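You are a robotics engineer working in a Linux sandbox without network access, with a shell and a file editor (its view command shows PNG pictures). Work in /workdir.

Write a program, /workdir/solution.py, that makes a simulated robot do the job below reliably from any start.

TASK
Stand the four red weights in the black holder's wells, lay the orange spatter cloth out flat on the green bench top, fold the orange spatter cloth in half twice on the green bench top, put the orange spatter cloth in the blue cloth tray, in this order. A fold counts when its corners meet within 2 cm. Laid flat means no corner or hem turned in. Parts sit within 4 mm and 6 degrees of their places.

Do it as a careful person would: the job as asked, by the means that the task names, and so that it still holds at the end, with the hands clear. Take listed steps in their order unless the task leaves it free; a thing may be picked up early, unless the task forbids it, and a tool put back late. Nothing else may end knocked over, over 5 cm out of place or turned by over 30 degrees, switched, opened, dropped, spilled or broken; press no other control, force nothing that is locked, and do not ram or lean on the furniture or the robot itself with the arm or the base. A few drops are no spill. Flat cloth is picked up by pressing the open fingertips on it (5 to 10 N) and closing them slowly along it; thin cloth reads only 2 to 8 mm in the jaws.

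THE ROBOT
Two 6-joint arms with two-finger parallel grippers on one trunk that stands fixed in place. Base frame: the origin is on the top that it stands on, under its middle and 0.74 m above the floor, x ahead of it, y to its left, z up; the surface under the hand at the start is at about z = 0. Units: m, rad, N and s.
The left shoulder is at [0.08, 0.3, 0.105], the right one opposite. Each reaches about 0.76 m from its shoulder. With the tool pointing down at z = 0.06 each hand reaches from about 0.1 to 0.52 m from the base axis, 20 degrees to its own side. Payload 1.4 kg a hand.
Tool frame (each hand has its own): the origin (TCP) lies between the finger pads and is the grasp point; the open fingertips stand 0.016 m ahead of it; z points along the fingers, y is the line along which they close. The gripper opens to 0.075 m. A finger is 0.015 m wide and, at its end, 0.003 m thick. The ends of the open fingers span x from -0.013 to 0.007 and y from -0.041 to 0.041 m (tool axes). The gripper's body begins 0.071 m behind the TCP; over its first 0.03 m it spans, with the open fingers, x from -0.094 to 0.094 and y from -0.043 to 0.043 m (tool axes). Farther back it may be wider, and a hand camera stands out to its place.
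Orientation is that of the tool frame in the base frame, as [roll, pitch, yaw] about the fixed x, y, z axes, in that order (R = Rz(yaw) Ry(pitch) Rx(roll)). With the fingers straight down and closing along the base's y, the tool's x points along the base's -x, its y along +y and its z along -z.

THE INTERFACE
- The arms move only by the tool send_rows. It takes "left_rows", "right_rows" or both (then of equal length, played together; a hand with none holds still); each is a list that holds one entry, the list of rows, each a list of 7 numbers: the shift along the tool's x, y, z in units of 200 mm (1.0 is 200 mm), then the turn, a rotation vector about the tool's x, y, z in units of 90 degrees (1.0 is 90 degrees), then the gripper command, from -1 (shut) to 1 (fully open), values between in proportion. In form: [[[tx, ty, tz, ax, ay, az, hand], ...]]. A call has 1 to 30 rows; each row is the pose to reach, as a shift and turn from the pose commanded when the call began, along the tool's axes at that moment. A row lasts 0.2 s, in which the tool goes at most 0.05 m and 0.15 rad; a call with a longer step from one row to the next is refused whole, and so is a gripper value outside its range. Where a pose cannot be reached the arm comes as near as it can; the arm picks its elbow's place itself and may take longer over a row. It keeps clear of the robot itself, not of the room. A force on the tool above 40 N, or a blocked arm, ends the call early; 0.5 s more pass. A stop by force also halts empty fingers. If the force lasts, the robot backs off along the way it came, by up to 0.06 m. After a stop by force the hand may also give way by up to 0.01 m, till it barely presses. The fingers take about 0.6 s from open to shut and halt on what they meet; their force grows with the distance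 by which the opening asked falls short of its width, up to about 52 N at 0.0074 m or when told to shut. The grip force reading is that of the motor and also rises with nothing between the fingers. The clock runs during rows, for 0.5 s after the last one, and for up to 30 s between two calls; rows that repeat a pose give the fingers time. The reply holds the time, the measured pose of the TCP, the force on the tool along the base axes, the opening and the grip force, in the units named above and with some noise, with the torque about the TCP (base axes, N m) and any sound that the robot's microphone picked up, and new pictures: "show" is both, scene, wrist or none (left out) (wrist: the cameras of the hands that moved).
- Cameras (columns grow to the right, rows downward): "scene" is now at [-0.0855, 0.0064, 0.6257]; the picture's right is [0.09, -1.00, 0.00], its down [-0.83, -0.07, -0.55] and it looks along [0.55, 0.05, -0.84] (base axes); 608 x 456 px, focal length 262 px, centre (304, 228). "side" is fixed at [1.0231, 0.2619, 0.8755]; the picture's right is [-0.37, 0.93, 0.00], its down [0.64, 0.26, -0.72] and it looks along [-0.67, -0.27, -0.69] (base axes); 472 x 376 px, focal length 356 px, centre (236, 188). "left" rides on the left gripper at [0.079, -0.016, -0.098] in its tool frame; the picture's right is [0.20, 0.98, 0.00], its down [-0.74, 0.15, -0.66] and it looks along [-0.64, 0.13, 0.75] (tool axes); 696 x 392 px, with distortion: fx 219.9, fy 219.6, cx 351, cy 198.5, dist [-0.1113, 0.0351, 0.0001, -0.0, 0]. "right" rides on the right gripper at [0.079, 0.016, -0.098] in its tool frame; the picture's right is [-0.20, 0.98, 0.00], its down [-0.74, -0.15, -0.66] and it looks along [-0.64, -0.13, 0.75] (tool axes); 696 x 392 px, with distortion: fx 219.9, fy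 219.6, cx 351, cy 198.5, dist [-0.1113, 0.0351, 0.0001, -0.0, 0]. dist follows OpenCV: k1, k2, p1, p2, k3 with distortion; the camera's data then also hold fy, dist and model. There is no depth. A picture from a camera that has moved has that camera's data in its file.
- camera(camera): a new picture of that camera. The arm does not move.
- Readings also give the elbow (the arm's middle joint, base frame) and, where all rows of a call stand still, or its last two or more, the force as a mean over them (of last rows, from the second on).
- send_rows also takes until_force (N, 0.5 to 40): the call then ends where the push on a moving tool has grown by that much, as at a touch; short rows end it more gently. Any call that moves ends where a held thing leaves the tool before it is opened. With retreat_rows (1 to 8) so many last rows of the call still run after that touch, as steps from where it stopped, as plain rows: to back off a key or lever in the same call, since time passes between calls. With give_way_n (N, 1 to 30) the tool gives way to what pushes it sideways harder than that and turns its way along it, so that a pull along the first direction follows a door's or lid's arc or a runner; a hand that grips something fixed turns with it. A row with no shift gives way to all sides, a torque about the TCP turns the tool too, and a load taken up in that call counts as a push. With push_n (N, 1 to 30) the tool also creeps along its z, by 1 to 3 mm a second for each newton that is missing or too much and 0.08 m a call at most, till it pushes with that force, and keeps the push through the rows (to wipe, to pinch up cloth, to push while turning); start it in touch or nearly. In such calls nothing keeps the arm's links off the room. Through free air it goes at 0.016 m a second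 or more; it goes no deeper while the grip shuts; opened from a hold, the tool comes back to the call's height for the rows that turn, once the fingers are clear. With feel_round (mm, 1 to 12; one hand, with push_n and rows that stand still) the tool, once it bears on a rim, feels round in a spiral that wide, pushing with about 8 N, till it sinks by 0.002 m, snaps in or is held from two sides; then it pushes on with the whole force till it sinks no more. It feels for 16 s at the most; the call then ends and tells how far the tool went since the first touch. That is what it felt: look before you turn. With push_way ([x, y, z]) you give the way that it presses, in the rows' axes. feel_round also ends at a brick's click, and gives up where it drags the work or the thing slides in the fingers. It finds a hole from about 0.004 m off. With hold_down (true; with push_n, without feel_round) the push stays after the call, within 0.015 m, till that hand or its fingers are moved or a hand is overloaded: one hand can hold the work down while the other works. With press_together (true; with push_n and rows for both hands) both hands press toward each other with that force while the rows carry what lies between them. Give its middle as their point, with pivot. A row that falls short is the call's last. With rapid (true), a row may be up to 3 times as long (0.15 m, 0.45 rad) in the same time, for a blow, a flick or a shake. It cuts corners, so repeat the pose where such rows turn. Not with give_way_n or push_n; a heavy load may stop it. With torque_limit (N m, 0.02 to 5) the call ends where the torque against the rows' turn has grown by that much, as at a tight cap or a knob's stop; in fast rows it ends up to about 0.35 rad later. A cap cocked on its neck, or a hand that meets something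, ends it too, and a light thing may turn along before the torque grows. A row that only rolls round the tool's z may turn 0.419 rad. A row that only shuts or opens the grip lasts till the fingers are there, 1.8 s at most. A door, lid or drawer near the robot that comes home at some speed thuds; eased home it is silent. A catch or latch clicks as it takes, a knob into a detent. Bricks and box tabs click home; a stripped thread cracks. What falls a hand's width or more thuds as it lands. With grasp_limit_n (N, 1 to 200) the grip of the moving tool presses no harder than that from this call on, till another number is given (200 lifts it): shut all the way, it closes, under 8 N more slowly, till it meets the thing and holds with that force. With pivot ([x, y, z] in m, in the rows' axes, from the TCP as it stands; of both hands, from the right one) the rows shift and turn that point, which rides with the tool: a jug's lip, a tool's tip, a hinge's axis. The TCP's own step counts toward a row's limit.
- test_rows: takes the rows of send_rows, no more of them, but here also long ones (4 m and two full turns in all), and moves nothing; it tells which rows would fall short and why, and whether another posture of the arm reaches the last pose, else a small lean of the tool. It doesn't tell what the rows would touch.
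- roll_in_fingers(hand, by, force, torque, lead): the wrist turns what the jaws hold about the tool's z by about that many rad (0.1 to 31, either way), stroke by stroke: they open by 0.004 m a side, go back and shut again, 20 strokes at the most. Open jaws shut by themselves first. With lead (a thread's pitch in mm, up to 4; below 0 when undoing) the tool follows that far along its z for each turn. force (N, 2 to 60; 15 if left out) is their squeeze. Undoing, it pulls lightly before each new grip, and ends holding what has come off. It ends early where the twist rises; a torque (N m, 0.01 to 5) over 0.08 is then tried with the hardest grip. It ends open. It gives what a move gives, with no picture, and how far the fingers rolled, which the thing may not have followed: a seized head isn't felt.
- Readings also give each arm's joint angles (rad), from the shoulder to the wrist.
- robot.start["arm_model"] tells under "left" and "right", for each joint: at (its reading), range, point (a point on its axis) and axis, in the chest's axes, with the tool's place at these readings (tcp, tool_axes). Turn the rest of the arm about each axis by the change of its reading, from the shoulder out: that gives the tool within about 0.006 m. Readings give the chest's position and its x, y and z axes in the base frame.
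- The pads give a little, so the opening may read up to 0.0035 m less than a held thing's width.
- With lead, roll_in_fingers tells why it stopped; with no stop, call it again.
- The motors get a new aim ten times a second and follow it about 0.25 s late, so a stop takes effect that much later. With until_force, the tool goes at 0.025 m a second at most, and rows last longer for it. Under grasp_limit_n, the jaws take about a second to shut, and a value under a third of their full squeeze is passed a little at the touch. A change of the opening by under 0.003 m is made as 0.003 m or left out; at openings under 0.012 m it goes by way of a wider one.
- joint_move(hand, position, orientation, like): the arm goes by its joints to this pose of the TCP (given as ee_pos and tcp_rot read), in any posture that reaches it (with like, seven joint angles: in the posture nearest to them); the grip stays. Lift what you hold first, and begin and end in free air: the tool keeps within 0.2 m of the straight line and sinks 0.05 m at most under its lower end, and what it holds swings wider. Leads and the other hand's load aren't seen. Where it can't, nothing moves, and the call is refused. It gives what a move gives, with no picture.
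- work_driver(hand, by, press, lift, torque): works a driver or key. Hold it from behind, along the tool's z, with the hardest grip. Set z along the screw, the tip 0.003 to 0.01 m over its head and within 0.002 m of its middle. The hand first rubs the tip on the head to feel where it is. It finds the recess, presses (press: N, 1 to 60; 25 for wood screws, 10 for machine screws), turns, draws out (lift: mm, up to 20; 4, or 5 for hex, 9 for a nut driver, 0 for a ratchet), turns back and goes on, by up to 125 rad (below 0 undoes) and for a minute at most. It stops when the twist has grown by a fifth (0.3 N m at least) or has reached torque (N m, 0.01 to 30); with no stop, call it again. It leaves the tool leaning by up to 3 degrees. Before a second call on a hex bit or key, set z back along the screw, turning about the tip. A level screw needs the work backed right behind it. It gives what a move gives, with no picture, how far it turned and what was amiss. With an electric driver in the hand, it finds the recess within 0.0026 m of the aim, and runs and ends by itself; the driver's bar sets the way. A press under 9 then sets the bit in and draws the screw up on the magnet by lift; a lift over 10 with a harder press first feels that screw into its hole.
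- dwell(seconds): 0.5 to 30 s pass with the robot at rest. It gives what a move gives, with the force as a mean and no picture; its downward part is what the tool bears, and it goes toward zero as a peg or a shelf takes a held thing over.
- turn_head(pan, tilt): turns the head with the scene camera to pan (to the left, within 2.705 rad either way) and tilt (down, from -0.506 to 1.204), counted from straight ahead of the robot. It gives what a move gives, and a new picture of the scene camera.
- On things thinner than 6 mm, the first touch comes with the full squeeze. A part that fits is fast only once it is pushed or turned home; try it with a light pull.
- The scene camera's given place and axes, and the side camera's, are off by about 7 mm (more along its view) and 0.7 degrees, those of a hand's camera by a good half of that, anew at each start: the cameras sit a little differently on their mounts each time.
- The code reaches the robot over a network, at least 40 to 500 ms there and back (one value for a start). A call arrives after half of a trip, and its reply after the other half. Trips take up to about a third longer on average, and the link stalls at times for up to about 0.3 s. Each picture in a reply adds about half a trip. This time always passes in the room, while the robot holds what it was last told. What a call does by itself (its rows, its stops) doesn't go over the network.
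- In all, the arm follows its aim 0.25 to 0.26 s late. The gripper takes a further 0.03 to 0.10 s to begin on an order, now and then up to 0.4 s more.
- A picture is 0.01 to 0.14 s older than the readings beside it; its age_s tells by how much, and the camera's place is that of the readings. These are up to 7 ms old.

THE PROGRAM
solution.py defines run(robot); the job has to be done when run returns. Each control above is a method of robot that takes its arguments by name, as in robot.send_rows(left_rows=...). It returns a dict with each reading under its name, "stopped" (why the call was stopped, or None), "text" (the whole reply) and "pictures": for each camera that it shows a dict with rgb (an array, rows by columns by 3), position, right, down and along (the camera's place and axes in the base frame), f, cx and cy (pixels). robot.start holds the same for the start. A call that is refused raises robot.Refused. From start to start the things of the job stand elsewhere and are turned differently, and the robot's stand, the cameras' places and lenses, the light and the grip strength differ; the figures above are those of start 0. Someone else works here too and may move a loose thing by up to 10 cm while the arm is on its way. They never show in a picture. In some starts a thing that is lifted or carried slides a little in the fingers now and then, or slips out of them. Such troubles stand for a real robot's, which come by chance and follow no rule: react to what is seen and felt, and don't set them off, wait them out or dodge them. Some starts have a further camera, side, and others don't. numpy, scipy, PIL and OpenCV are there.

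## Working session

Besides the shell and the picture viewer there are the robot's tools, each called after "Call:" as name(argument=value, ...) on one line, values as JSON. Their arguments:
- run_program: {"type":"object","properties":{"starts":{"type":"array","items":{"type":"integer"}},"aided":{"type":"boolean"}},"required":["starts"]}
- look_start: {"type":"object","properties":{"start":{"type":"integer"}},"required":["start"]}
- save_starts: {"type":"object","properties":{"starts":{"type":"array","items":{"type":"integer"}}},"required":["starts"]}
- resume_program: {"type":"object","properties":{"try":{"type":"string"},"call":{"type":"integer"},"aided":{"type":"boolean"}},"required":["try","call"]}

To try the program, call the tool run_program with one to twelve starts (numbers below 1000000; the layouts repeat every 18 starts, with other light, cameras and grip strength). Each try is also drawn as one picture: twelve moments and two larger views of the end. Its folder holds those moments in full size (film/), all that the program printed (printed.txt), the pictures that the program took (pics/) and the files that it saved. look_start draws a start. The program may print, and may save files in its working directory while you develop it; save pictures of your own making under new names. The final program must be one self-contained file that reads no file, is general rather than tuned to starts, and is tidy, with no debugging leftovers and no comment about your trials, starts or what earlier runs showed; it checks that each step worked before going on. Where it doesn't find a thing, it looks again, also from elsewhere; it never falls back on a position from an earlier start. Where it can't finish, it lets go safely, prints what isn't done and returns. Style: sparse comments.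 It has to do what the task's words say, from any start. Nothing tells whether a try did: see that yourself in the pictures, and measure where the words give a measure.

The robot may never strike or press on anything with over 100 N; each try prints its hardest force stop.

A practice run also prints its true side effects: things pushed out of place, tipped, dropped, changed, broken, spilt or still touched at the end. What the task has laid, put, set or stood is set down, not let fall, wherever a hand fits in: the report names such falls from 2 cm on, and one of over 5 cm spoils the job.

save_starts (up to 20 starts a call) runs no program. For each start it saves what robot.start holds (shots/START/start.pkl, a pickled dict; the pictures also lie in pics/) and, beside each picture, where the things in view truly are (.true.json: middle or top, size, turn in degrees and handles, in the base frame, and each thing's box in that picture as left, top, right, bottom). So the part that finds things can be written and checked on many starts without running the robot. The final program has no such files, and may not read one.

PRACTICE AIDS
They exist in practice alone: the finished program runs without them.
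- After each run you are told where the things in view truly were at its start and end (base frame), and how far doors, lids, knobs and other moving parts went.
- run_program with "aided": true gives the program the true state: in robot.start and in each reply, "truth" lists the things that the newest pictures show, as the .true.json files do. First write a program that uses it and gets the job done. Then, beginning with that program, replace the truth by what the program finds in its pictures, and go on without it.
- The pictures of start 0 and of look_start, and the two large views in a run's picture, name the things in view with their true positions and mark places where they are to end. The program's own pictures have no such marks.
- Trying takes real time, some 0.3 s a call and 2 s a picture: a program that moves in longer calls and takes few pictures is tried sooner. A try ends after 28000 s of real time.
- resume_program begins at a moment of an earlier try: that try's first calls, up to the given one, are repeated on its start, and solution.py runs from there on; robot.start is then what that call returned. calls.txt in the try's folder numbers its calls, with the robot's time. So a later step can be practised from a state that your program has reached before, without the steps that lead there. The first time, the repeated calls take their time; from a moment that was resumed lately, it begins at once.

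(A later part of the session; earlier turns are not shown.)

```bash
cd /workdir; cat dev/trace.py; echo ------; cat dev/e_all.py; echo ------; cat dev/e_exp.py; echo -----; cat dev/build.sh; cat dev/sum.py
```

```text
def trace(cls, *names):
    def fmt(x):
        if isinstance(x, View): return 'view'
        if isinstance(x, Arm): return x.name
        if isinstance(x, (list, tuple)): return '[' + ' '.join(fmt(y) for y in x[:6]) + ']'
        if isinstance(x, np.ndarray): return str(x) if x.size <= 12 else 'arr%s' % (x.shape,)
        if isinstance(x, float): return '%.4g' % x
        return '.' if isinstance(x, (Sheet, Patch, dict)) else str(x)[:60]
    for name in names:
        def make(f, name):
            def g(self, *a, **k):
                dbg('>', name, fmt(a), k or '')
                r = f(self, *a, **k)
                if r is not None: dbg('<', name, fmt(r))
                return r
            return g
        setattr(cls, name, make(getattr(cls, name), name))
_f = fit_outlines
def fit_outlines(*a, **k):
    x, c = _f(*a, **k); dbg('  fit', x, c); return x, c
_rec = Rig.rise
def _recover(self, *a, **k):
    import sys; dbg('RECOVER', sys.exc_info()[1]); return _rec(self, *a, **k)
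Rig.rise = _recover
------
trace(Weights, 'fetch', 'seat', 'check', 'set_aside', 'search', 'straighten', 'pull_out')
trace(Cloth, 'set_down', 'shift', 'draw', 'spread', 'open_corners', 'take_opposite', 'take_tip', 'take', 'take_far_end', 'take_apex', 'lay_out', 'fold', 'turn_strip', 'lay_fold', 'stow', 'draw_back', 'line_up')
trace(Hands, 'stretch', 'let_go', 'slide')
_sinit = Stopped.__init__
def _si(self, *a): _sinit(self, *a); dbg('!! Stopped', *a)
Stopped.__init__ = _si
def _found(self, r):
    tag('find f%d' % self.folds)
    _LOG[-1]['extra'] = dict(edge=self.bench.edge, folds=self.folds, holder=self.bench.holder, tray=self.bench.tray)
    c, o = tcloth()
    if c is not None:
        d = norm(c[:, None] - c)
        t = truth('tray'); dbg('   TRAYAT', self.bench.tray, t and t[0].get('top'))
        dbg('   TRUE', np.round(c, 3).tolist(), o, 'gaps', np.round(np.sort(d[np.triu_indices(4, 1)]) * 1000).astype(int))
after(Cloth, 'find', _found)
after(Sheet, '__init__', lambda s, r, v, p: dbg('   SHEET c', s.centre, 'yaw %.2f' % s.yaw, 'd', s.depths, 'w', s.widths, 'flaw %.4f' % s.flaw, 'area %.3f' % (p.area / CLOTH_SIDE ** 2)))
after(Hands, 'stretch', lambda s, r, *a: snap(s.rig, 'stretch %.3f' % r))
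after(Hands, 'hover', lambda s, r, *a: tag('hover'))
def _pinched(self, arms):
    dbg('   held', [(a.name, round(a.width, 4)) for a in arms])
before(Hands, 'confirm', _pinched)
def _grips(self, grips, *a, **k):
    c, o = tcloth()
    for arm, (p, R) in grips.items():
        dbg('   PINCH', arm.name, p, 'head %.2f' % bearing(-R[:, 0]), 'z', R[:, 2], '' if c is None else np.round(norm(c[:, :2] - p), 3))
before(Hands, 'pinch', _grips)
_lk = Rig.look
def _look(self, arm=None):
    import sys
    r = _lk(self, arm); n = sys._getframe(1).f_code.co_name
    if n != 'survey':
        tag(n); c, o = tcloth()
        if c is not None: dbg('   true', n, np.round(c, 3).tolist())
    return r
Rig.look = _look
after(Bench, 'calibrate', lambda b, r: dbg('CAL holder', b.holder, 'tray', b.tray, 'edge', b.edge, [(a.name, np.round(np.degrees(a.error[:6]), 1).tolist()) for a in b.rig.arms]))
after(Weights, 'stand_all', lambda w, r: dbg('WEIGHTS', [np.round(t['centre'], 4).tolist() for t in truth('weight')], w.bench.wells.round(4).tolist()))
_n = [0]
def _limit(self, *a):
    _n[0] += 1
    if _n[0] > LIMIT or _T['t'] > TMAX: raise Unfinished('debug limit')
before(Cloth, 'advance', _limit)
LIMIT = 40; TMAX = 850
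after(Cloth, 'lay_out', lambda *a: 0)
_nh = Cloth.near_hem
def _near(patch, y):
    h = _nh(patch, y); dbg('   hem', np.round(h * 1000).astype(int), 'area %.2f' % (patch.area / CLOTH_SIDE ** 2)); return h
Cloth.near_hem = staticmethod(_near)
_dr = Sheet.drift
def _drift(self, view, boxes):
    try: alt = _dr(self, view, [])
    except Stopped: alt = None
    r = _dr(self, view, boxes); dbg('   DRIFT', r, 'cloth only', alt, 'hand', view.hand[0]); return r
Sheet.drift = _drift
after(Sheet, 'turned_in', lambda s, r, v, k: dbg('   TURNED', k, round(1000 * r)))
def _caller(names):
    import sys
    f = sys._getframe()
    while f:
        if f.f_code.co_name in names: return f.f_code.co_name
        f = f.f_back
def _touched(self, r, aims, jaw):
    for arm, (p, R) in aims.items():
        q, Q = arm.pose; dbg('   PRESSED', arm.name, 'jaw %.3f' % jaw, 'miss', np.round(1000 * (p - (q + self.toe(Q))[:2]), 1))
after(Hands, 'press_on', _touched)
after(Cloth, 'misses', lambda s, r, sheet, g: (tag('half' if g else 'pressed'), dbg('   MISSES %.3f' % g, {a.name: np.round(1000 * m, 1).tolist() for a, m in r.items()})))
after(Sheet, 'gathered', lambda s, r, v, g: dbg('   GATHERED', np.round(1000 * (r.corners - s.corners) @ towards(s.yaw), 1)))
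def _surveyed(self, r):
    if _caller(('stow',)):
        tag('stow'); t = truth('tray'); dbg('   TRAY', self.tray, self.tray_seen, t and t[0].get('top'), 'width', self.tray_arm.width)
        if STOWSNAP: snap(self.rig, 'stow', ('side', 'left'))
after(Bench, 'survey', _surveyed); STOWSNAP = False
def _pinch_done(self, r, *a, **k):
    if _caller(('fold', 'stow')): snap(self.rig, 'pinched')
after(Hands, 'pinch', _pinch_done)
before(Cloth, 'lay_fold', lambda s, *a: snap(s.rig, 'hanging'))
after(Cloth, 'open_corners', lambda s, r, p: dbg('   ROUTE', 'hem' if r[0] else 'diag ' + next(iter(r[1])).name if r[1] else 'tip'))
def _packet(self, sheet):
    snap(self.rig, 'packet', ('left',))
before(Cloth, 'line_up', lambda *a: 0)
def _resumed_run(robot):
    rig, bench = resumed(robot); cloth = Cloth(rig, bench); cloth.folds = _STATE['extra'].get('folds', 0)
    for a in rig.arms: a.adrift = False
    global TMAX; TMAX += _T['t']
    try: cloth.put_away(); print('Done.')
    except Unfinished as e: print(e)
run = guarded(_resumed_run if '_STATE' in globals() else run)
------
_pinch0 = Hands.pinch
_V = dict(k=None, name=None)
VARIANTS = [('g37', 15, None, 'fast', 200.), ('g44', 15, .054, 'fast', 200.), ('g53', 15, .072, 'fast', 200.)]
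def _xpinch(self, grips, jaw, forces=(40., 45.), widths=(.0003, .02), misses=None):
    if not (misses and jaw == OPEN): return _pinch0(self, grips, jaw, forces, widths, misses)
    rig, aims = self.rig, dict(grips)
    _V['k'] = (int(rig.left.error[0] * 1e7) if _V['k'] is None else _V['k'] + 1) % len(VARIANTS)
    if 'FIRST' in globals() and _V['name'] is None: _V['k'] = FIRST
    name, press, wider, speed, force = VARIANTS[_V['k']]; _V['name'] = name
    dbg('   VARIANT', name); snap(rig, 'before', ())
    self.press_on(aims, jaw)
    self.settle(aims, jaw, lambda: misses(0.), .002, 2)
    opening = .041
    self.work_jaws(aims, np.linspace(jaw, opening, 6)[1:])
    gathered = jaw - opening
    if wider:
        opening = wider
        aims.update({arm: (aims[arm][0] + miss, aims[arm][1]) for arm, miss in misses(gathered).items()})
        self.press_on(aims, opening)
    self.settle(aims, opening, lambda: misses(gathered), .0015, 2)
    if press != PRESS: rig.move({arm: [Step(press=press, rows=2)] for arm in aims}, rest=0)
    if speed == 'slow':
        self.work_jaws(aims, np.arange(.016, opening - .003, .007)[::-1]); self.work_jaws(aims, [0., 0.], force)
    else:
        self.work_jaws(aims, [*np.arange(.026, opening - .003, .007)[::-1], 0., 0.], force)
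    snap(rig, 'shut ' + name, ('left', 'right', 'scene')); dbg('   WIDTHS', [a.width for a in grips])
    rig.move({arm: [Step(press=0.), Step(self.touching(*aim, .07), pace=.015)] for arm, aim in aims.items()})
    snap(rig, 'tent ' + name, ('scene',)); dbg('   WIDTHS', [a.width for a in grips])
    rig.move({arm: [Step(self.touching(*aim, .012), pace=.02), Step(jaw=.03, rows=2), Step(self.touching(*aim, .08))] for arm, aim in aims.items()}, rest=0)
    _V['trials'] = _V.get('trials', 0) + 1
    if _V['trials'] > globals().get('TRIALS', 99): raise Unfinished('enough')
    raise _Again()
class _Again(Exception): pass
Hands.pinch = _xpinch
_fold0 = Cloth.fold
def _fold(self, sheet):
    try: return _fold0(self, sheet)
    except _Again: return True
Cloth.fold = _fold
trace(Cloth, 'smooth')
LIMIT = 200
TMAX = 880
-----
#!/bin/bash
cd /workdir; cat src/*.py > dev/sol.py
if [ -n "$1" ]; then cat src/*.py dev/debug.py "$@" > solution.py; else cat src/*.py > solution.py; fi
python3 -m py_compile solution.py && date
"""one line per cloth round"""
import sys,re,glob
for d in sorted(sum((glob.glob('/workdir/runs/'+a) for a in sys.argv[1:]),[]),key=lambda d:int(d.split('start')[-1])):
    out=[];cur=None
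    for l in open(d+'/dbg.txt'):
        m=re.match(r'\[(\d+) (\d+)\]\s+(.*)',l)
        if not m: continue
        n,t,s=m.groups()
        if s.startswith('SHEET'):
            f=[float(x) for x in re.findall(r'-?\d*\.\d*',s)]
            cur=['%s/%ss'%(n,t),'d%d/%d w%d/%d f%d a%d'%(*[1000*x for x in f[3:8]],100*f[8])+tr]; out.append(cur)
        elif s.startswith('TRUE'):
            g=re.findall(r'\d+',s.split('gaps')[1]); tr=' (%s %s)'%(g[0],g[1]) if int(g[1])<100 else ''
            if int(g[3])<60: tr=' (%s..%s)'%(g[0],g[-1])
            if int(g[-1])<100: tr=' (max %s)'%g[-1]
        elif cur is None: continue
        elif s.startswith('> '):
            k=s.split()[1]
            if k in('take_tip','take_far_end','take_apex','lay_out','fold_once','fold_again','fold','stow','draw_back','slide','line_up','turn_strip'): cur.append({'take_tip':'tip','take_far_end':'end','take_apex':'apex','lay_out':'LAY','fold_once':'F1','fold_again':'F2','draw_back':'back'}.get(k,k))
        elif s.startswith('< hem_corners'): cur.append('hem')
        elif s.startswith('ROUTE') and 'tip' not in s: cur.append(s[6:].upper()[:6])
        elif s.startswith('< stretch'): cur.append('%.2f'%float(s.split()[2]))
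        elif s.startswith('hem'):
            h=[int(x) for x in re.findall(r'\d+',s.split(']')[0])]; cur.append('[%d-%d]'%(min(h),max(h)))
        elif s.startswith('!! Stopped out of reach') and cur[-1].startswith('!out'): pass
        elif s.startswith('!! Stopped'): cur.append('!'+s[11:75].replace('stopped in row','row').replace('the force on the tool passed its limit at 40 N','FORCE').split('(the r')[0]+'!')
    print('==',d[-11:])
    for o in out: print(' '.join(o))
```

```bash
cd /workdir; grep -n "def posture_of" -A32 src/2_vision.py; sed -n 1,200p src/2_vision_cloth.py; grep -n "class Sheet" -A140 src/2_vision.py | head -5; ls src dev
```

```text
213:def posture_of(view, xy, ground):
214-    """The middle of a fallen weight's disc and its axis, by the silhouette that fits best."""
215-    blob = min(view.blobs('red', 120), key=lambda blob: norm(view.on_level(blob.mean(0), .015) - xy))
216-    origin, ring = np.round(blob.mean(0)) - 80, towards(np.arange(0, 2 * np.pi, .3)).T
217-    red, bare = (cv2.getRectSubPix(view.masks[colour].astype(np.uint8), (161, 161), (origin + 80).tolist()) > 0
218-                 for colour in ('red', 'bench'))
219-
220-    def silhouette(points):
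221-        hull = cv2.convexHull(np.round(16 * (view.project(points) - origin)).astype(np.int32))
222-        return cv2.fillConvexPoly(np.zeros(red.shape, np.uint8), hull, 1, shift=4) > 0
223-
224-    options = []
225-    for tilt, heading in [(0., 0.), *itertools.product((.4, .9, 1.5, 1.88, 2.35), np.arange(0, 2 * np.pi, .16))]:
226-        axes = turn(tilt * at(across(towards(heading)), 0)).T
227-        parts = [np.vstack([height * axes[2] + radius * ring @ axes[:2] for height, radius in part]) for part in WEIGHT_PARTS]
228-        z = ground - np.vstack(parts)[:, 2].min()
229-        centre = at(view.on_level(blob.mean(0), z), z)
230-        for _ in range(2):
231-            disc, knob = (silhouette(centre + part) for part in parts)
232-            disc &= ~(knob & (axes[2] @ (view.place - centre) > 0))
233-            score = (disc & red).sum() / (disc | red).sum() - .3 * bare[knob].mean()
234-            shift = blob.mean(0) - origin - np.argwhere(disc).mean(0)[::-1]
235-            centre = at(view.on_level(view.project(centre) + shift, z), z)
236-        options.append((score, centre, axes[2]))
237-    return max(options, key=lambda option: option[0])[1:]
238-
239-
240-def find_fingertip(view, expected):
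241-    """The pixel of a fingertip in front of a plain coloured ground, or None."""
242-    x, y = np.round(expected).astype(int) - 26
243-    patch = cv2.GaussianBlur(view.rgb[y:y + 56, x:x + 52].astype(np.float32), (0, 0), .8)
244-    chroma = patch - patch.mean(2, keepdims=True)
245-    contrast = chroma @ unit(np.median(chroma[:30].reshape(-1, 3), 0))


class Patch:
    """The cloth's silhouette on one level, as far as a picture shows it."""

    def __init__(self, view, centre=(.35, 0.), half=(.45, .8), z=.002):
        self.chart = chart = Chart(view, z, .002, np.subtract(centre, half), np.add(centre, half))
        count, labels, stats, _ = cv2.connectedComponentsWithStats((chart['orange'] > .5).astype(np.uint8))
        areas = stats[:, cv2.CC_STAT_AREA] * (np.arange(count) > 0)
        self.mask = (areas >= max(.15 * areas.max(), 40))[labels].astype(np.uint8)
        self.points = chart.points(np.argwhere(self.mask)[:, ::-1])
        self.area = len(self.points) * chart.cell ** 2
        contours = cv2.findContours(self.mask, cv2.RETR_EXTERNAL, cv2.CHAIN_APPROX_NONE)[0]
        self.cells = np.vstack([np.zeros((0, 1, 2), int), *contours])[:, 0]
        self.rim = chart.points(self.cells)

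    def inward(self, point, radius=.045):
        return unit(self.points[norm(self.points - point) < radius].mean(0) - point)

    def corner(self, way):
        """The point that lies furthest along a diagonal, and how far the hems there stray from a right angle."""
        tip = self.rim[np.argmax(self.rim @ way)]
        near = self.rim[norm(self.rim - tip) < .25]
        turned = (near @ turn(UP * yaw)[:2, :2] * way for yaw in np.arange(-.4, .4, .01))
        return tip, min((points.max(0) - points).min(1).max() for points in turned)

    def tips(self):
        """The points that stick out, each with the share of cloth round it: a quarter at a right angle."""
        x, y = self.cells.T
        fills = []
        for size in (21, 41):
            disc = cv2.getStructuringElement(cv2.MORPH_ELLIPSE, (size, size)).astype(np.float32)
            fills.append(cv2.filter2D(self.mask.astype(np.float32), -1, disc / disc.sum())[y, x])
        fill, tips = np.mean(fills, 0), []
        for k in np.argsort(fill):
            if fill[k] < .42 and fill[k] <= fill[norm(self.rim - self.rim[k]) < .025].min() and all(
                    norm(self.rim[k] - tip) > .025 for tip, _ in tips):
                tips.append((self.rim[k], fill[k]))
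        return tips


class Sheet:
    """The cloth as a quadrilateral with bowed hems; its depth runs along its yaw, its width across."""

    def __init__(self, view, patch):
        centre, size, angle = cv2.minAreaRect(patch.rim.astype(np.float32))
        quarters = round(angle / 90)
        box = square(np.array(centre), np.radians(angle - 90 * quarters), size[::-1] if quarters % 2 else size)
        x = fit_outlines(lambda x: [(view, cloth_outline(x[:8].reshape(4, 2), x[8:]))], np.r_[box.ravel(), np.zeros(4)],
                         np.repeat([.01, .006], [8, 4]), (5, 3, 2))[0]
        self.corners, self.bows = corners, bows = x[:8].reshape(4, 2), x[8:]
        hems = np.roll(corners, -1, 0) - corners
        self.depths, self.widths = norm(hems[::2]), norm(hems[1::2])
        self.centre, self.yaw = corners.mean(0), bearing(hems[0] - hems[2] - across(hems[1] - hems[3]))
        outline = cloth_outline(corners, bows, np.linspace(0, 1, 100))[1][:, :2]
        gaps = norm(outline[:, None] - patch.rim)
        rounding = .008 * (norm(outline[:, None] - corners).min(1) < .02)
        self.flaw = max(gaps.min(0).max(), (gaps.min(1) - rounding).max(), np.abs(bows).max())

    def measures(self, depth, width, flaw):
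        return (self.flaw < flaw and depth[0] < self.depths.min() and self.depths.max() < depth[1]
                and width[0] < self.widths.min() and self.widths.max() < width[1])

    def is_about(self, short, long, flaw):
        return self.measures(short, long, flaw) or self.measures(long, short, flaw)

    def turned_in(self, view, k):
        """How much is missing of a corner's right angle, in a hand's picture."""
        corner = self.corners[k]
        rim = (Patch(view, corner, (.09, .09)).rim - corner) @ np.linalg.inv(unit(corner - self.corners[[k - 1, k - 3]]))
        if not len(rim):
            return np.inf
        rim = rim[norm(rim - rim[rim.sum(1).argmax()]) < .045]
        return (rim.max(0).sum() - rim.sum(1).max()) / np.sqrt(2)

    def gathered(self, view, length):
        """The sheet with its near and far hems drawn in, when about this length has been gathered between them."""
        inward = np.outer([1, -1, -1, 1], towards(self.yaw))

        def sights(x):
            colour, *lines = cloth_outline(self.corners + x[:, None] * inward, self.bows)
            return [(view, (colour, *(line.reshape(4, -1, 3)[k] for line in lines))) for k in (1, 3)]

        x, counts = fit_outlines(sights, np.full(4, length / 2), .008, (4, 2, 2))
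        if counts[0] < 6 or counts[1] < 15 or not length and np.abs(x[[0, 3]]).max() > .006:
            raise Stopped('the cloth is not where it was')
        sheet = copy.copy(self)
        sheet.corners = self.corners + bool(length) * x[:, None] * inward
        return sheet

    def drift(self, view, boxes):
        """How far the fingertips truly lie from where they are reckoned to be, by their hand's picture."""
        outlines = [cloth_outline(self.corners, self.bows)] + [box_outline(box, pose, view.place) for box, pose in boxes]
        x, counts = fit_outlines(lambda x: [(view.corrected(x), outline) for outline in outlines], np.zeros(6),
                                 np.repeat([.015, .012], 3), (20, 10, 6))
        seen, tip = view.corrected(x), view.hand[0] + TIP * view.hand[1][:, 2]
        drift = (seen.place + view.axes @ (tip - view.place) @ seen.axes - tip)[:2]
        if counts[0] < 20 or norm(drift) > .035:
            raise Stopped('the cloth is not where it was')
        return drift
dev:
_state.py
build.sh
cal.pkl
chain.py
cl.py
cs.sh
debug.py
e_all.py
e_c1.py
e_c10.py
e_c11.py
e_c12.py
e_c2.py
e_c3.py
e_c4.py
e_c5.py
e_c6.py
e_c7.py
e_c8.py
e_c9.py
e_cal.py
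e_exp.py
e_f2.py
e_fall.py
e_lim.py
e_map.py
e_map2.py
e_map3.py
e_nospread.py
e_p1.py
e_side.py
e_stow.py
e_stow_old.py
e_w.py
e_x1.py
ed.py
go.sh
kin.py
l.py
lay.py
lib0.py
mont.py
mt.py
off.py
r.py
r_base.py
resume.py
show.sh
sol.py
src_035
src_037
src_041
src_050
src_055
src_061
src_067
src_w_ok
sum.py
t1.py
t10.py
t2.py
t3.py
t4.py
t5.py
t6.py
t7.py
t8.py
t9.py
t_all.py
t_all2.py
t_ap2.py
t_ap3.py
t_apex.py
t_big.py
t_bow.py
t_bow2.py
t_chk.py
t_chk2.py
t_col.py
t_corner.py
t_ctx.py
t_disc.py
t_dr.py
t_dr2.py
t_dr3.py
t_dr4.py
t_dr5.py
t_drift.py
t_end.py
t_exp.py
t_f1.py
t_f2.py
t_f3.py
t_f4.py
t_f5.py
t_fake.py
t_flat.py
t_folds.py
t_gap.py
t_gap2.py
t_grip.py
t_hand.py
t_hang.py
t_heap2.py
t_heaps.py
t_hold.py
t_hover.py
t_kite.py
t_knot.py
t_layers.py
t_m.py
t_m2.py
t_nc.py
t_off.py
t_open.py
t_plan.py
t_post.py
t_prof.py
t_ridge.py
t_sc.py
t_seat.py
t_seen.py
t_seq.py
t_sheet.py
t_sm.py
t_smoke.py
t_smoke2.py
t_stop.py
t_stow.py
t_tags.py
t_tips.py
t_tips2.py
t_tips3.py
t_tmp.py
t_top.py
t_tri.py
t_w.py
t_zoom.py
trace.py
truths.py
vis0.py

src:
1_core.py
2_vision.py
2_vision_cloth.py
3_setup.py
4_weights.py
5_hands.py
6_cloth.py
7_main.py
```

```bash
cd /workdir; grep -n "WEIGHT_PARTS\|DISC_\|KNOB_\|WELL_FLOOR =" src/2_vision.py | head; cat dev/debug.py; grep -n "" runs/067_start192/dbg.txt | sed -n 1,90p | cut -c1-200
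```

```text
99:WELL_PITCH, WELL_FLOOR = .073, .005
100:DISC_RADIUS, DISC_HEIGHT, KNOB_HEIGHT, KNOB_WIDTH = .02, .012, .043, .021
101:WEIGHT_PARTS = ((-.006, .0205), (.006, .0205), (.01, .009)), ((.02, .0105), (.04, .0105))  # heights and radii
127:    points = np.c_[DISC_RADIUS * rim, np.r_[np.full(15, sunk * DISC_HEIGHT), np.full(6, DISC_HEIGHT)]]
227:        parts = [np.vstack([height * axes[2] + radius * ring @ axes[:2] for height, radius in part]) for part in WEIGHT_PARTS]


# ================================================================ development only
import pickle as _pk, time as _tm, traceback as _tb
_LOG = []; _OUT = open('dbg.txt', 'w'); _T = {'t': 0., 'truth': None, 'n': 0}
np.set_printoptions(suppress=True, linewidth=200, precision=4)
def dbg(*a):
    print('[%d %.0f]' % (_T['n'], _T['t']), *a, file=_OUT, flush=True)
def truth(word):
    return [t for t in (_T['truth'] or []) if word in t['name']]
def tcloth():
    t = truth('spatter')
    return (np.array(t[0]['own_corners']), t[0]['lies_open']) if t else (None, None)
_call = Rig.call
def _logged(self, name, **kw):
    r = _call(self, name, **kw)
    _T['n'] += 1; _T['t'] = r.get('t', _T['t'])
    if r.get('truth'): _T['truth'] = r['truth']
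    st = {a.name: dict(q=a.q, goal_q=a.goal_q, error=a.error, lens_place=a.lens_place, lens_turn=a.lens_turn, way=a.way, aim=a.aim, jaw=a.jaw, press=a.press) for a in self.arms}
    _LOG.append(dict(n=_T['n'], name=name, kw={k: v for k, v in kw.items() if not k.endswith('_rows')}, reply=r, arms=st, scene_error=self.scene_error, wall=_tm.time()))
    if r.get('stopped'): dbg('STOPPED', r['stopped'])
    for k in r:
        if 'out of reach' in k: dbg('REACH', k[:5], r[k])
    txt = r.get('text', '')
    for line in txt.split('\n'):
        if name not in ('camera', 'test_rows') and not line.startswith(('t:', 'left', 'right', 'chest', 'head', 'stopped')): dbg('TEXT', line)
    return r
Rig.call = _logged
def save_log(robot):
    _pk.dump(dict(start=robot.start, log=_LOG), open('log.pkl', 'wb'))
def guarded(f):
    def g(robot):
        _T['truth'] = robot.start.get('truth'); t0 = _tm.time()
        try:
            f(robot)
        except Exception:
            dbg(_tb.format_exc()); print(_tb.format_exc()[-400:])
        finally:
            dbg('real', round(_tm.time() - t0)); save_log(robot)
    return g
_BENCH = []
_binit = Bench.__init__
def _bi(self, rig): _binit(self, rig); _BENCH.append(self)
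Bench.__init__ = _bi
_save = save_log
def save_log(robot):
    b = _BENCH[-1] if _BENCH else None
    extra = dict(holder=b.holder, tray=b.tray) if b else {}
    _pk.dump(dict(start=globals().get('_START', robot.start), log=_LOG, **extra), open('log.pkl', 'wb'))

_play = Rig.play
def _played(self, tracks, *a):
    try: _play(self, tracks, *a)
    finally:
        _LOG[-1]['after'] = {a.name: dict(q=a.q, goal_q=a.goal_q, error=a.error, lens_place=a.lens_place, lens_turn=a.lens_turn, way=a.way, aim=a.aim, jaw=a.jaw, press=a.press) for a in self.arms}
    for a in tracks:
        if norm(a.pose[0] - a.goal[0]) > .014: dbg('SHORT', a.name, 'goal', a.goal[0], 'is', a.pose[0])
Rig.play = _played
def tag(t):
    _LOG[-1]['tag'] = '%d %s' % (_T['n'], t)
def snap(rig, t, cams=('scene',)):
    if not globals().get('SNAP', True): return
    views = rig.views
    for cam in cams:
        if cam == 'side' and 'side' not in globals().get('_START', rig.robot.start)['pictures']: continue
        rig.call('camera', camera=cam); tag(t)
    rig.views = views
    c, o = tcloth()
    if c is not None: dbg('   true', t, np.round(c, 3).tolist(), o)
def after(cls, name, f):
    g = getattr(cls, name)
    def h(self, *a, **k):
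        r = g(self, *a, **k); f(self, r, *a, **k); return r
    setattr(cls, name, h)
def before(cls, name, f):
    g = getattr(cls, name)
    def h(self, *a, **k):
        f(self, *a, **k); return g(self, *a, **k)
    setattr(cls, name, h)
1:[4 7]   fit [ 0.0005  0.0064 -0.      0.0003  0.0024  0.0003  0.3098 -0.3114  0.003   0.3341  0.3963  0.4281] [80, 76, 55, 56]
2:[9 23]   fit [-0.0175 -0.0019  0.0004 -0.0081 -0.0505  0.0421  0.0006  0.0005 -0.0007  0.334   0.3963  0.426 ] [48, 41, 44, 57]
3:[9 23]   fit [ 0.0022 -0.012   0.0076  0.0526  0.0245 -0.0176  0.001  -0.003   0.0014  0.3098 -0.3111  0.0031] [45, 54, 59, 68]
4:[9 23] CAL holder [ 0.3098 -0.3114  0.003 ] tray [0.3341 0.3963 0.4281] edge 0.59 [('left', [-1.0, -0.1, 0.0, -0.5, -2.9, 2.4]), ('right', [0.1, -0.7, 0.4, 3.0, 1.4, -1.0])]
5:[11 28]   fit [ 0.3099 -0.3113  0.0036] [80]
6:[11 28]   fit [0.334  0.3964 0.4274] [75]
7:[11 28] > fetch [[ 0.2832 -0.1813] [[ 0.5221 -0.3446] [ 0.4578 -0.2974] [ 0.4294 -0.4219] [ 0.2832 -0.1813]]] 
8:[12 34]   fit [ 0.2896 -0.1868  0.0015] [18]
9:[15 41] STOPPED stopped in row 8 (right hand): the held thing left the tool; the commanded pose is now the measured one
10:[15 41] !! Stopped stopped in row 8 (right hand): the held thing left the tool; the commanded pose is now the measured one
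11:[15 41] RECOVER stopped in row 8 (right hand): the held thing left the tool; the commanded pose is now the measured one
12:[19 49]   fit [ 0.3098 -0.3114  0.0035] [80]
13:[19 49]   fit [0.3339 0.3964 0.4272] [75]
14:[19 49] > fetch [[ 0.274  -0.2786] [[ 0.5221 -0.3445] [ 0.4578 -0.2974] [ 0.4294 -0.422 ] [ 0.274  -0.2786]]] 
15:[20 54] > check [view 3] 
16:[20 54]   fit [ 0.31   -0.3126  0.0013  0.0003] [56]
17:[20 54]   fit [ 0.2739 -0.282 ] [4]
18:[20 54] < check False
19:[20 54] > pull_out [[ 0.2738 -0.2754] [ 0.2704 -0.2741  0.0272] [ 0.0833 -0.9489 -0.3043] 0] 
20:[23 61] > set_aside [] 
21:[28 75]   fit [ 0.3098 -0.3113  0.0036] [80]
22:[28 75]   fit [0.334  0.3964 0.4277] [75]
23:[28 75] > fetch [[ 0.2548 -0.1975] [[ 0.5221 -0.3445] [ 0.4578 -0.2972] [ 0.4294 -0.422 ] [ 0.2548 -0.1975]]] 
24:[29 82]   fit [ 0.2531 -0.1971  0.0028] [7]
25:[33 90] STOPPED stopped in row 4 (right hand): the held thing left the tool; the commanded pose is now the measured one
26:[33 90] !! Stopped stopped in row 4 (right hand): the held thing left the tool; the commanded pose is now the measured one
27:[34 91] RECOVER stopped in row 4 (right hand): the held thing left the tool; the commanded pose is now the measured one
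28:[38 98]   fit [ 0.3097 -0.3113  0.0032] [80]
29:[38 98]   fit [0.334  0.3964 0.4276] [75]
30:[38 98] > fetch [[ 0.4578 -0.2977] [[ 0.5221 -0.3446] [ 0.4578 -0.2977] [ 0.4294 -0.4215] [ 0.2548 -0.1975]]] 
31:[39 104]   fit [ 0.4632 -0.3027  0.0016] [19]
32:[42 111] > seat [3] 
33:[43 114]   fit [ 0.3104 -0.3143 -0.      0.0007] [50]
34:[43 114]   fit [ 0.2728 -0.2743  0.0224] [19]
35:[44 116]   fit [ 0.3101 -0.3138 -0.0014  0.0004] [52]
36:[44 116]   fit [ 0.2743 -0.2778  0.0226] [19]
37:[46 121] > check [view 3] 
38:[46 121]   fit [ 0.3092 -0.3139 -0.0019  0.0009] [52]
39:[46 121]   fit [ 0.2732 -0.2777] [21]
40:[46 121] < check True
41:[48 125]   fit [ 0.3098 -0.3113  0.0035] [80]
42:[48 125]   fit [0.334  0.3964 0.4279] [75]
43:[48 125] > fetch [[ 0.4294 -0.4219] [[ 0.5221 -0.3448] [ 0.4294 -0.4219] [ 0.2677 -0.2714] [ 0.2548 -0.1975]]] 
44:[50 130]   fit [ 0.4506 -0.3705  0.0016] [18]
45:[53 138] > seat [0] 
46:[54 140]   fit [ 0.31   -0.3126 -0.0033  0.0011] [63]
47:[54 140]   fit [ 0.2727 -0.3481  0.0226] [20]
48:[55 142]   fit [ 0.3098 -0.3123 -0.0021  0.0013] [64]
49:[55 142]   fit [ 0.2744 -0.3492  0.0238] [19]
50:[57 148] > check [view 0] 
51:[57 148]   fit [ 0.3094 -0.312  -0.0028  0.0017] [72]
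52:[57 148]   fit [ 0.2727 -0.3489] [21]
53:[57 148] < check True
54:[59 151]   fit [ 0.3098 -0.3113  0.0029] [80]
55:[59 151]   fit [0.334  0.3964 0.4278] [75]
56:[59 151] > fetch [[ 0.5221 -0.3445] [[ 0.5221 -0.3445] [ 0.2677 -0.3445] [ 0.2677 -0.2714] [ 0.2548 -0.1973]]] 
57:[60 156]   fit [ 0.5282 -0.3502  0.0018] [20]
58:[63 163] > seat [1] 
59:[64 165]   fit [ 0.3096 -0.3136  0.0022  0.0022] [47]
60:[64 165]   fit [ 0.3445 -0.3471  0.0235] [19]
61:[65 168]   fit [ 0.3101 -0.3132  0.002   0.0022] [45]
62:[65 168]   fit [ 0.3472 -0.3503  0.0255] [19]
63:[67 172] > check [view 1] 
64:[67 172]   fit [ 0.3093 -0.313   0.0008  0.0029] [52]
65:[67 172]   fit [ 0.3466 -0.3503] [21]
66:[67 172] < check True
67:[69 176]   fit [ 0.3098 -0.3113  0.0041] [80]
68:[69 176]   fit [0.334  0.3964 0.4275] [75]
69:[69 176] > fetch [[ 0.2548 -0.1975] [[ 0.3436 -0.3457] [ 0.2677 -0.3445] [ 0.2677 -0.2719] [ 0.2548 -0.1975]]] 
70:[70 182]   fit [ 0.2664 -0.1887  0.0046] [6]
71:[74 190] STOPPED stopped in row 4 (right hand): the held thing left the tool; the commanded pose is now the measured one
72:[74 190] !! Stopped stopped in row 4 (right hand): the held thing left the tool; the commanded pose is now the measured one
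73:[75 192] RECOVER stopped in row 4 (right hand): the held thing left the tool; the commanded pose is now the measured one
74:[79 199]   fit [ 0.3098 -0.3113  0.0043] [80]
75:[79 199]   fit [0.334  0.3964 0.4278] [75]
76:[79 199] > fetch [[ 0.2548 -0.1966] [[ 0.3436 -0.3457] [ 0.2678 -0.3445] [ 0.2677 -0.2719] [ 0.2548 -0.1966]]] 
77:[80 205]   fit [ 0.2532 -0.196   0.0026] [8]
78:[83 209] > set_aside [] 
79:[88 222]   fit [ 0.3098 -0.3113  0.0037] [80]
80:[88 222]   fit [0.334  0.3964 0.4277] [75]
81:[88 222] > fetch [[ 0.3229 -0.1587] [[ 0.3436 -0.3457] [ 0.3229 -0.1587] [ 0.2677 -0.3446] [ 0.2677 -0.2716]]] 
82:[89 228]   fit [ 0.3322 -0.1505  0.0039] [6]
83:[93 236] STOPPED stopped in row 4 (right hand): the held thing left the tool; the commanded pose is now the measured one
84:[93 236] !! Stopped stopped in row 4 (right hand): the held thing left the tool; the commanded pose is now the measured one
85:[94 237] RECOVER stopped in row 4 (right hand): the held thing left the tool; the commanded pose is now the measured one
86:[98 245]   fit [ 0.3098 -0.3113  0.0044] [80]
87:[98 245]   fit [0.334  0.3964 0.4271] [75]
88:[98 245] > fetch [[ 0.3229 -0.1579] [[ 0.3436 -0.3456] [ 0.3229 -0.1579] [ 0.2678 -0.3444] [ 0.2677 -0.2719]]] 
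89:[99 251]   fit [ 0.3328 -0.1507  0.0039] [6]
90:[103 258] STOPPED stopped in row 4 (right hand): the held thing left the tool; the commanded pose is now the measured one
```

```bash
cd /workdir/dev; cat t_exp.py; python3 t_exp.py '067*' 2>&1 | tail -50; cat off.py
```

```text
import sys,re,glob,ast
import numpy as np
I=lambda x:np.round(1000*np.array(x)).astype(int).tolist()
rows=[]
for d in sorted(glob.glob('/workdir/runs/'+sys.argv[1])):
    k=0
    for l in open(d+'/dbg.txt'):
        m=re.match(r'\[(\d+) (\d+)\]\s+(.*)',l)
        if not m: continue
        n,t,s=m.groups()
        P=lambda:np.array(ast.literal_eval(s[s.index('[['):s.index(']]')+2]))
        if s.startswith('VARIANT'): V=s.split()[1]; k+=1; W=[]; ms=[]; ev=''
        elif s.startswith('true before'): C0=P()
        elif s.startswith('MISSES') and k: ms=re.findall(r'\[(-?[\d.]+),',s)
        elif s.startswith('STOPPED') and k: ev+='S'
        elif s.startswith('true shut'): C1=P()
        elif s.startswith('WIDTHS'): 
            W.append(I(10*np.array(ast.literal_eval(s[7:]))))
            if len(W)==2:
                near=np.argsort(C0[:,0])[:2]; far=np.argsort(C0[:,0])[2:]
                near=near[np.argsort(-C0[near,2])]; far=far[np.argsort(-C0[far,2])]; o=np.r_[near,far]
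                u=C0[far,:2].mean(0)-C0[near,:2].mean(0); u/=np.linalg.norm(u); sg=np.array([1,1,-1,-1])
                g1=sg*((C1[o,:2]-C0[o,:2])@u); g2=sg*((C2[o,:2]-C0[o,:2])@u)
                rows.append((V,d[-3:],k,n,'shut',I(g1),'tent',I(g2),'lag',I([g2[0]-g2[1],g2[2]-g2[3]]),'asym',I(g2[:2].mean()-g2[2:].mean()),W,ms,ev))
        elif s.startswith('true tent'): C2=P()
for r in sorted(rows): print(*r)
g37 187 1 211 shut [32, 31, 44, 44] tent [65, 64, 64, 64] lag [1, 0] asym 1 [[61, 67], [53, 63]] ['3.7', '-0.7'] 
g37 187 4 300 shut [29, 28, 29, 30] tent [59, 59, 56, 58] lag [0, -2] asym 2 [[70, 38], [40, 36]] ['0.9', '-0.0'] 
g37 188 1 195 shut [32, 29, 30, 30] tent [65, 62, 55, 55] lag [3, 0] asym 8 [[39, 36], [39, 36]] ['-0.5', '0.1'] 
g37 188 4 286 shut [31, 31, 34, 34] tent [65, 64, 53, 54] lag [1, -1] asym 11 [[39, 39], [39, 39]] ['-1.8', '-0.2'] 
g37 189 2 287 shut [31, 31, 22, 22] tent [55, 54, 55, 55] lag [1, 0] asym 0 [[43, 50], [40, 46]] ['3.5', '-1.6'] 
g37 190 3 220 shut [30, 30, 25, 26] tent [62, 63, 49, 49] lag [-1, -1] asym 13 [[53, 37], [39, 35]] ['0.2', '-0.1'] 
g37 190 6 318 shut [28, 28, 26, 26] tent [61, 62, 54, 54] lag [-1, 0] asym 7 [[46, 35], [44, 35]] ['1.4', '0.4'] 
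g37 193 2 266 shut [29, 30, 33, 33] tent [62, 58, 56, 56] lag [4, 0] asym 4 [[34, 69], [34, 35]] ['-0.8', '-0.8'] 
g37 194 3 253 shut [23, 23, 28, 29] tent [49, 49, 55, 55] lag [0, 0] asym -6 [[65, 73], [35, 70]] ['-1.2', '0.5'] 
g37 195 3 314 shut [26, 26, 31, 33] tent [60, 61, 56, 58] lag [-1, -2] asym 3 [[90, 36], [36, 35]] ['-0.1', '1.9'] 
g37 198 1 235 shut [46, 41, 29, 25] tent [65, 60, 55, 51] lag [5, 4] asym 9 [[34, 46], [34, 46]] ['-1.4', '-0.2'] 
g37 198 4 320 shut [51, 40, 25, 24] tent [79, 68, 55, 55] lag [12, 1] asym 19 [[68, 76], [34, 76]] ['0.3', '-0.3'] 
g44 187 2 244 shut [33, 35, 42, 39] tent [54, 56, 64, 60] lag [-2, 4] asym -7 [[87, 61], [82, 34]] ['-1.1', '1.6'] 
g44 188 2 226 shut [44, 45, 43, 44] tent [81, 81, 68, 69] lag [0, -1] asym 13 [[39, 39], [39, 36]] ['-0.1', '0.8'] 
g44 188 5 315 shut [42, 43, 35, 34] tent [83, 84, 58, 56] lag [-1, 2] asym 27 [[73, 88], [44, 47]] ['0.3', '-0.4'] 
g44 189 3 318 shut [35, 36, 29, 30] tent [60, 62, 55, 55] lag [-2, 0] asym 6 [[92, 86], [89, 76]] ['0.6', '0.4'] 
g44 190 1 151 shut [32, 32, 41, 38] tent [56, 57, 67, 63] lag [-1, 4] asym -8 [[85, 37], [76, 37]] ['0.5', '0.7'] 
g44 190 4 251 shut [35, 33, 38, 35] tent [59, 56, 63, 60] lag [3, 3] asym -4 [[76, 76], [39, 35]] ['-0.7', '1.1'] 
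g44 193 3 298 shut [35, 38, 44, 43] tent [67, 69, 68, 69] lag [-2, -1] asym 0 [[46, 34], [45, 34]] ['0.5', '2.0'] 
g44 194 1 198 shut [35, 33, 34, 34] tent [70, 62, 56, 55] lag [8, 1] asym 11 [[67, 81], [57, 43]] ['-0.6', '-0.7'] 
g44 194 4 280 shut [36, 37, 41, 41] tent [51, 53, 67, 65] lag [-2, 2] asym -14 [[38, 46], [38, 46]] ['-0.5', '-0.4'] 
g44 195 1 252 shut [29, 29, 45, 38] tent [65, 65, 74, 64] lag [0, 10] asym -4 [[73, 36], [35, 36]] ['-0.9'] 
g44 198 2 264 shut [36, 42, 24, 24] tent [56, 62, 49, 49] lag [-6, 0] asym 10 [[34, 42], [30, 42]] ['0.5', '-0.8'] 
g53 187 3 275 shut [50, 50, 44, 46] tent [79, 79, 69, 71] lag [0, -2] asym 9 [[74, 120], [40, 114]] ['-0.3', '1.1'] 
g53 188 3 258 shut [49, 48, 48, 48] tent [84, 84, 73, 73] lag [0, 0] asym 11 [[94, 62], [34, 60]] ['0.5', '-1.2'] 
g53 188 6 347 shut [45, 45, 44, 42] tent [78, 78, 62, 60] lag [0, 2] asym 17 [[94, 47], [81, 44]] ['-1.1', '3.1'] 
g53 189 1 258 shut [54, 46, 38, 37] tent [73, 65, 72, 72] lag [8, 0] asym -3 [[106, 86], [96, 79]] ['-4.3', '1.3'] 
g53 190 2 182 shut [51, 51, 39, 36] tent [85, 84, 61, 58] lag [1, 3] asym 25 [[39, 87], [39, 69]] ['0.2', '0.5'] 
g53 190 5 283 shut [46, 48, 39, 40] tent [73, 74, 66, 66] lag [-1, 0] asym 8 [[106, 85], [103, 80]] ['1.1', '1.8'] 
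g53 193 1 238 shut [51, 49, 50, 49] tent [84, 82, 73, 72] lag [2, 1] asym 11 [[39, 76], [39, 70]] ['-0.7', '1.9'] 
g53 194 2 226 shut [45, 50, 47, 49] tent [65, 71, 75, 76] lag [-6, -1] asym -7 [[62, 73], [32, 62]] ['-0.3', '0.8'] 
g53 194 5 309 shut [43, 46, 54, 50] tent [65, 68, 77, 74] lag [-3, 2] asym -9 [[76, 81], [32, 73]] ['1.4', '0.3'] 
g53 195 2 283 shut [45, 45, 38, 38] tent [78, 79, 65, 64] lag [-1, 1] asym 14 [[41, 57], [41, 38]] ['0.6', '1.2'] 
g53 198 3 293 shut [40, 40, 35, 36] tent [63, 62, 67, 67] lag [1, 0] asym -5 [[34, 42], [34, 42]] ['1.3', '1.3'] 
from sol import *
import sol,pickle,glob,os,sys
np.set_printoptions(suppress=True,linewidth=200,precision=4)
class Log:
    def __init__(s,d):
        L=pickle.load(open(d+'/log.pkl','rb')); s.start=L['start']; s.log=L['log']
        class R: start=L['start']
        s.holder,s.tray=L.get('holder'),L.get('tray')
        s.rig=Rig(R)
    def pics(s,name):
        return [i for i,e in enumerate(s.log) if name in e['reply'].get('pictures',{})]
    def view(s,i,name,raw=False):
        e=s.log[i]
        if name in('scene','side'):
            v=View(e['reply']['pictures'][name]); return v if raw or name=='side' else v.corrected(e['scene_error'])
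        a=getattr(s.rig,name); a.q=e['arms'][name]['q']
        if not raw:
            for k in('error','lens_place','lens_turn'): setattr(a,k,e['arms'][name][k])
        return View(e['reply']['pictures'][name],a)
    def truth(s,word,i=None):
        T=s.start['truth'] if i is None else s.log[i]['reply'].get('truth',[])
        return [t for t in T if word in t['name']]
def draw(v,outs,sc=1,flip=None):
    im=cv2.resize(v.rgb,None,fx=sc,fy=sc,interpolation=cv2.INTER_CUBIC) if sc!=1 else v.rgb.copy()
    for o in outs:
        for u in v.project(o if isinstance(o,np.ndarray) else o[1]):
            if np.abs(u).max()<5000: cv2.circle(im,tuple(np.round((u+.5)*sc-.5).astype(int)),1,(255,255,0),-1)
    return im[::-1,::-1].copy() if (hasattr(v,'q') if flip is None else flip) else im
def sheet(ims,cols,name='a',sc=1):
    if sc!=1: ims=[cv2.resize(i,None,fx=sc,fy=sc,interpolation=cv2.INTER_AREA) for i in ims]
    H=max(i.shape[0] for i in ims);W=max(i.shape[1] for i in ims)
    M=np.zeros(((len(ims)+cols-1)//cols*H,cols*W,3),np.uint8)
    for k,i in enumerate(ims): M[k//cols*H:k//cols*H+i.shape[0],k%cols*W:k%cols*W+i.shape[1]]=i
    cv2.imwrite(f'/workdir/view/{name}.png',M[:,:,::-1])
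def label(im,t):
    im=np.ascontiguousarray(im); cv2.putText(im,str(t),(4,16),0,.55,(255,255,0),1,cv2.LINE_AA); return im
def tagged(dirs,crop=None,cams=None,tags=None,sc=1,name='a',cols=None):
    rows=[]
    for d in dirs:
        L=Log(d); row=[]
        for i,e in enumerate(L.log):
            if 'tag' not in e or (tags and not any(e['tag'].startswith(t) for t in tags)): continue
            for cam in e['reply'].get('pictures',{}):
                if cams and cam not in cams: continue
                v=L.view(i,cam); im=v.rgb.copy()
                T=[t for t in e['reply'].get('truth',[]) if 'spatter' in t['name']]
                im=np.clip(im*(120/max(np.median(im[...,1]),60)),0,255).astype(np.uint8)
                P=v.project(np.array(T[0]['own_corners'])) if T else []
                if cam in('left','right'): im=im[::-1,::-1].copy(); P=np.array(im.shape[1::-1])-1-P if len(P) else P; box=(180,90,520,392)
                elif cam=='scene': box=(134,60,474,362)
                else:
                    u=v.project(np.array([.36,0,.15])).astype(int); x=np.clip(u[0]-135,0,im.shape[1]-270); y=np.clip(u[1]-120,0,im.shape[0]-240); box=(x,y,x+270,y+240)
                k=340*sc/(box[2]-box[0]); im=cv2.resize(im[box[1]:box[3],box[0]:box[2]],None,fx=k,fy=k,interpolation=cv2.INTER_CUBIC if k>=1 else cv2.INTER_AREA)
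                for j,p in enumerate(P):
                    if np.abs(p).max()<3000:
                        q=((p-box[:2]+.5)*k).astype(int); cv2.circle(im,tuple(q),1,(255,255,255),-1); cv2.putText(im,str(j),tuple(q+[3,-3]),0,.4,(255,255,255),1)
                row.append(label(im,d.split('start')[-1]+' '+e['tag']))
        rows.append(row)
    n=cols or max(map(len,rows))
    sheet([im for r in rows for im in r+[np.zeros((2,2,3),np.uint8)]*(-len(r)%n)],n,name)
```

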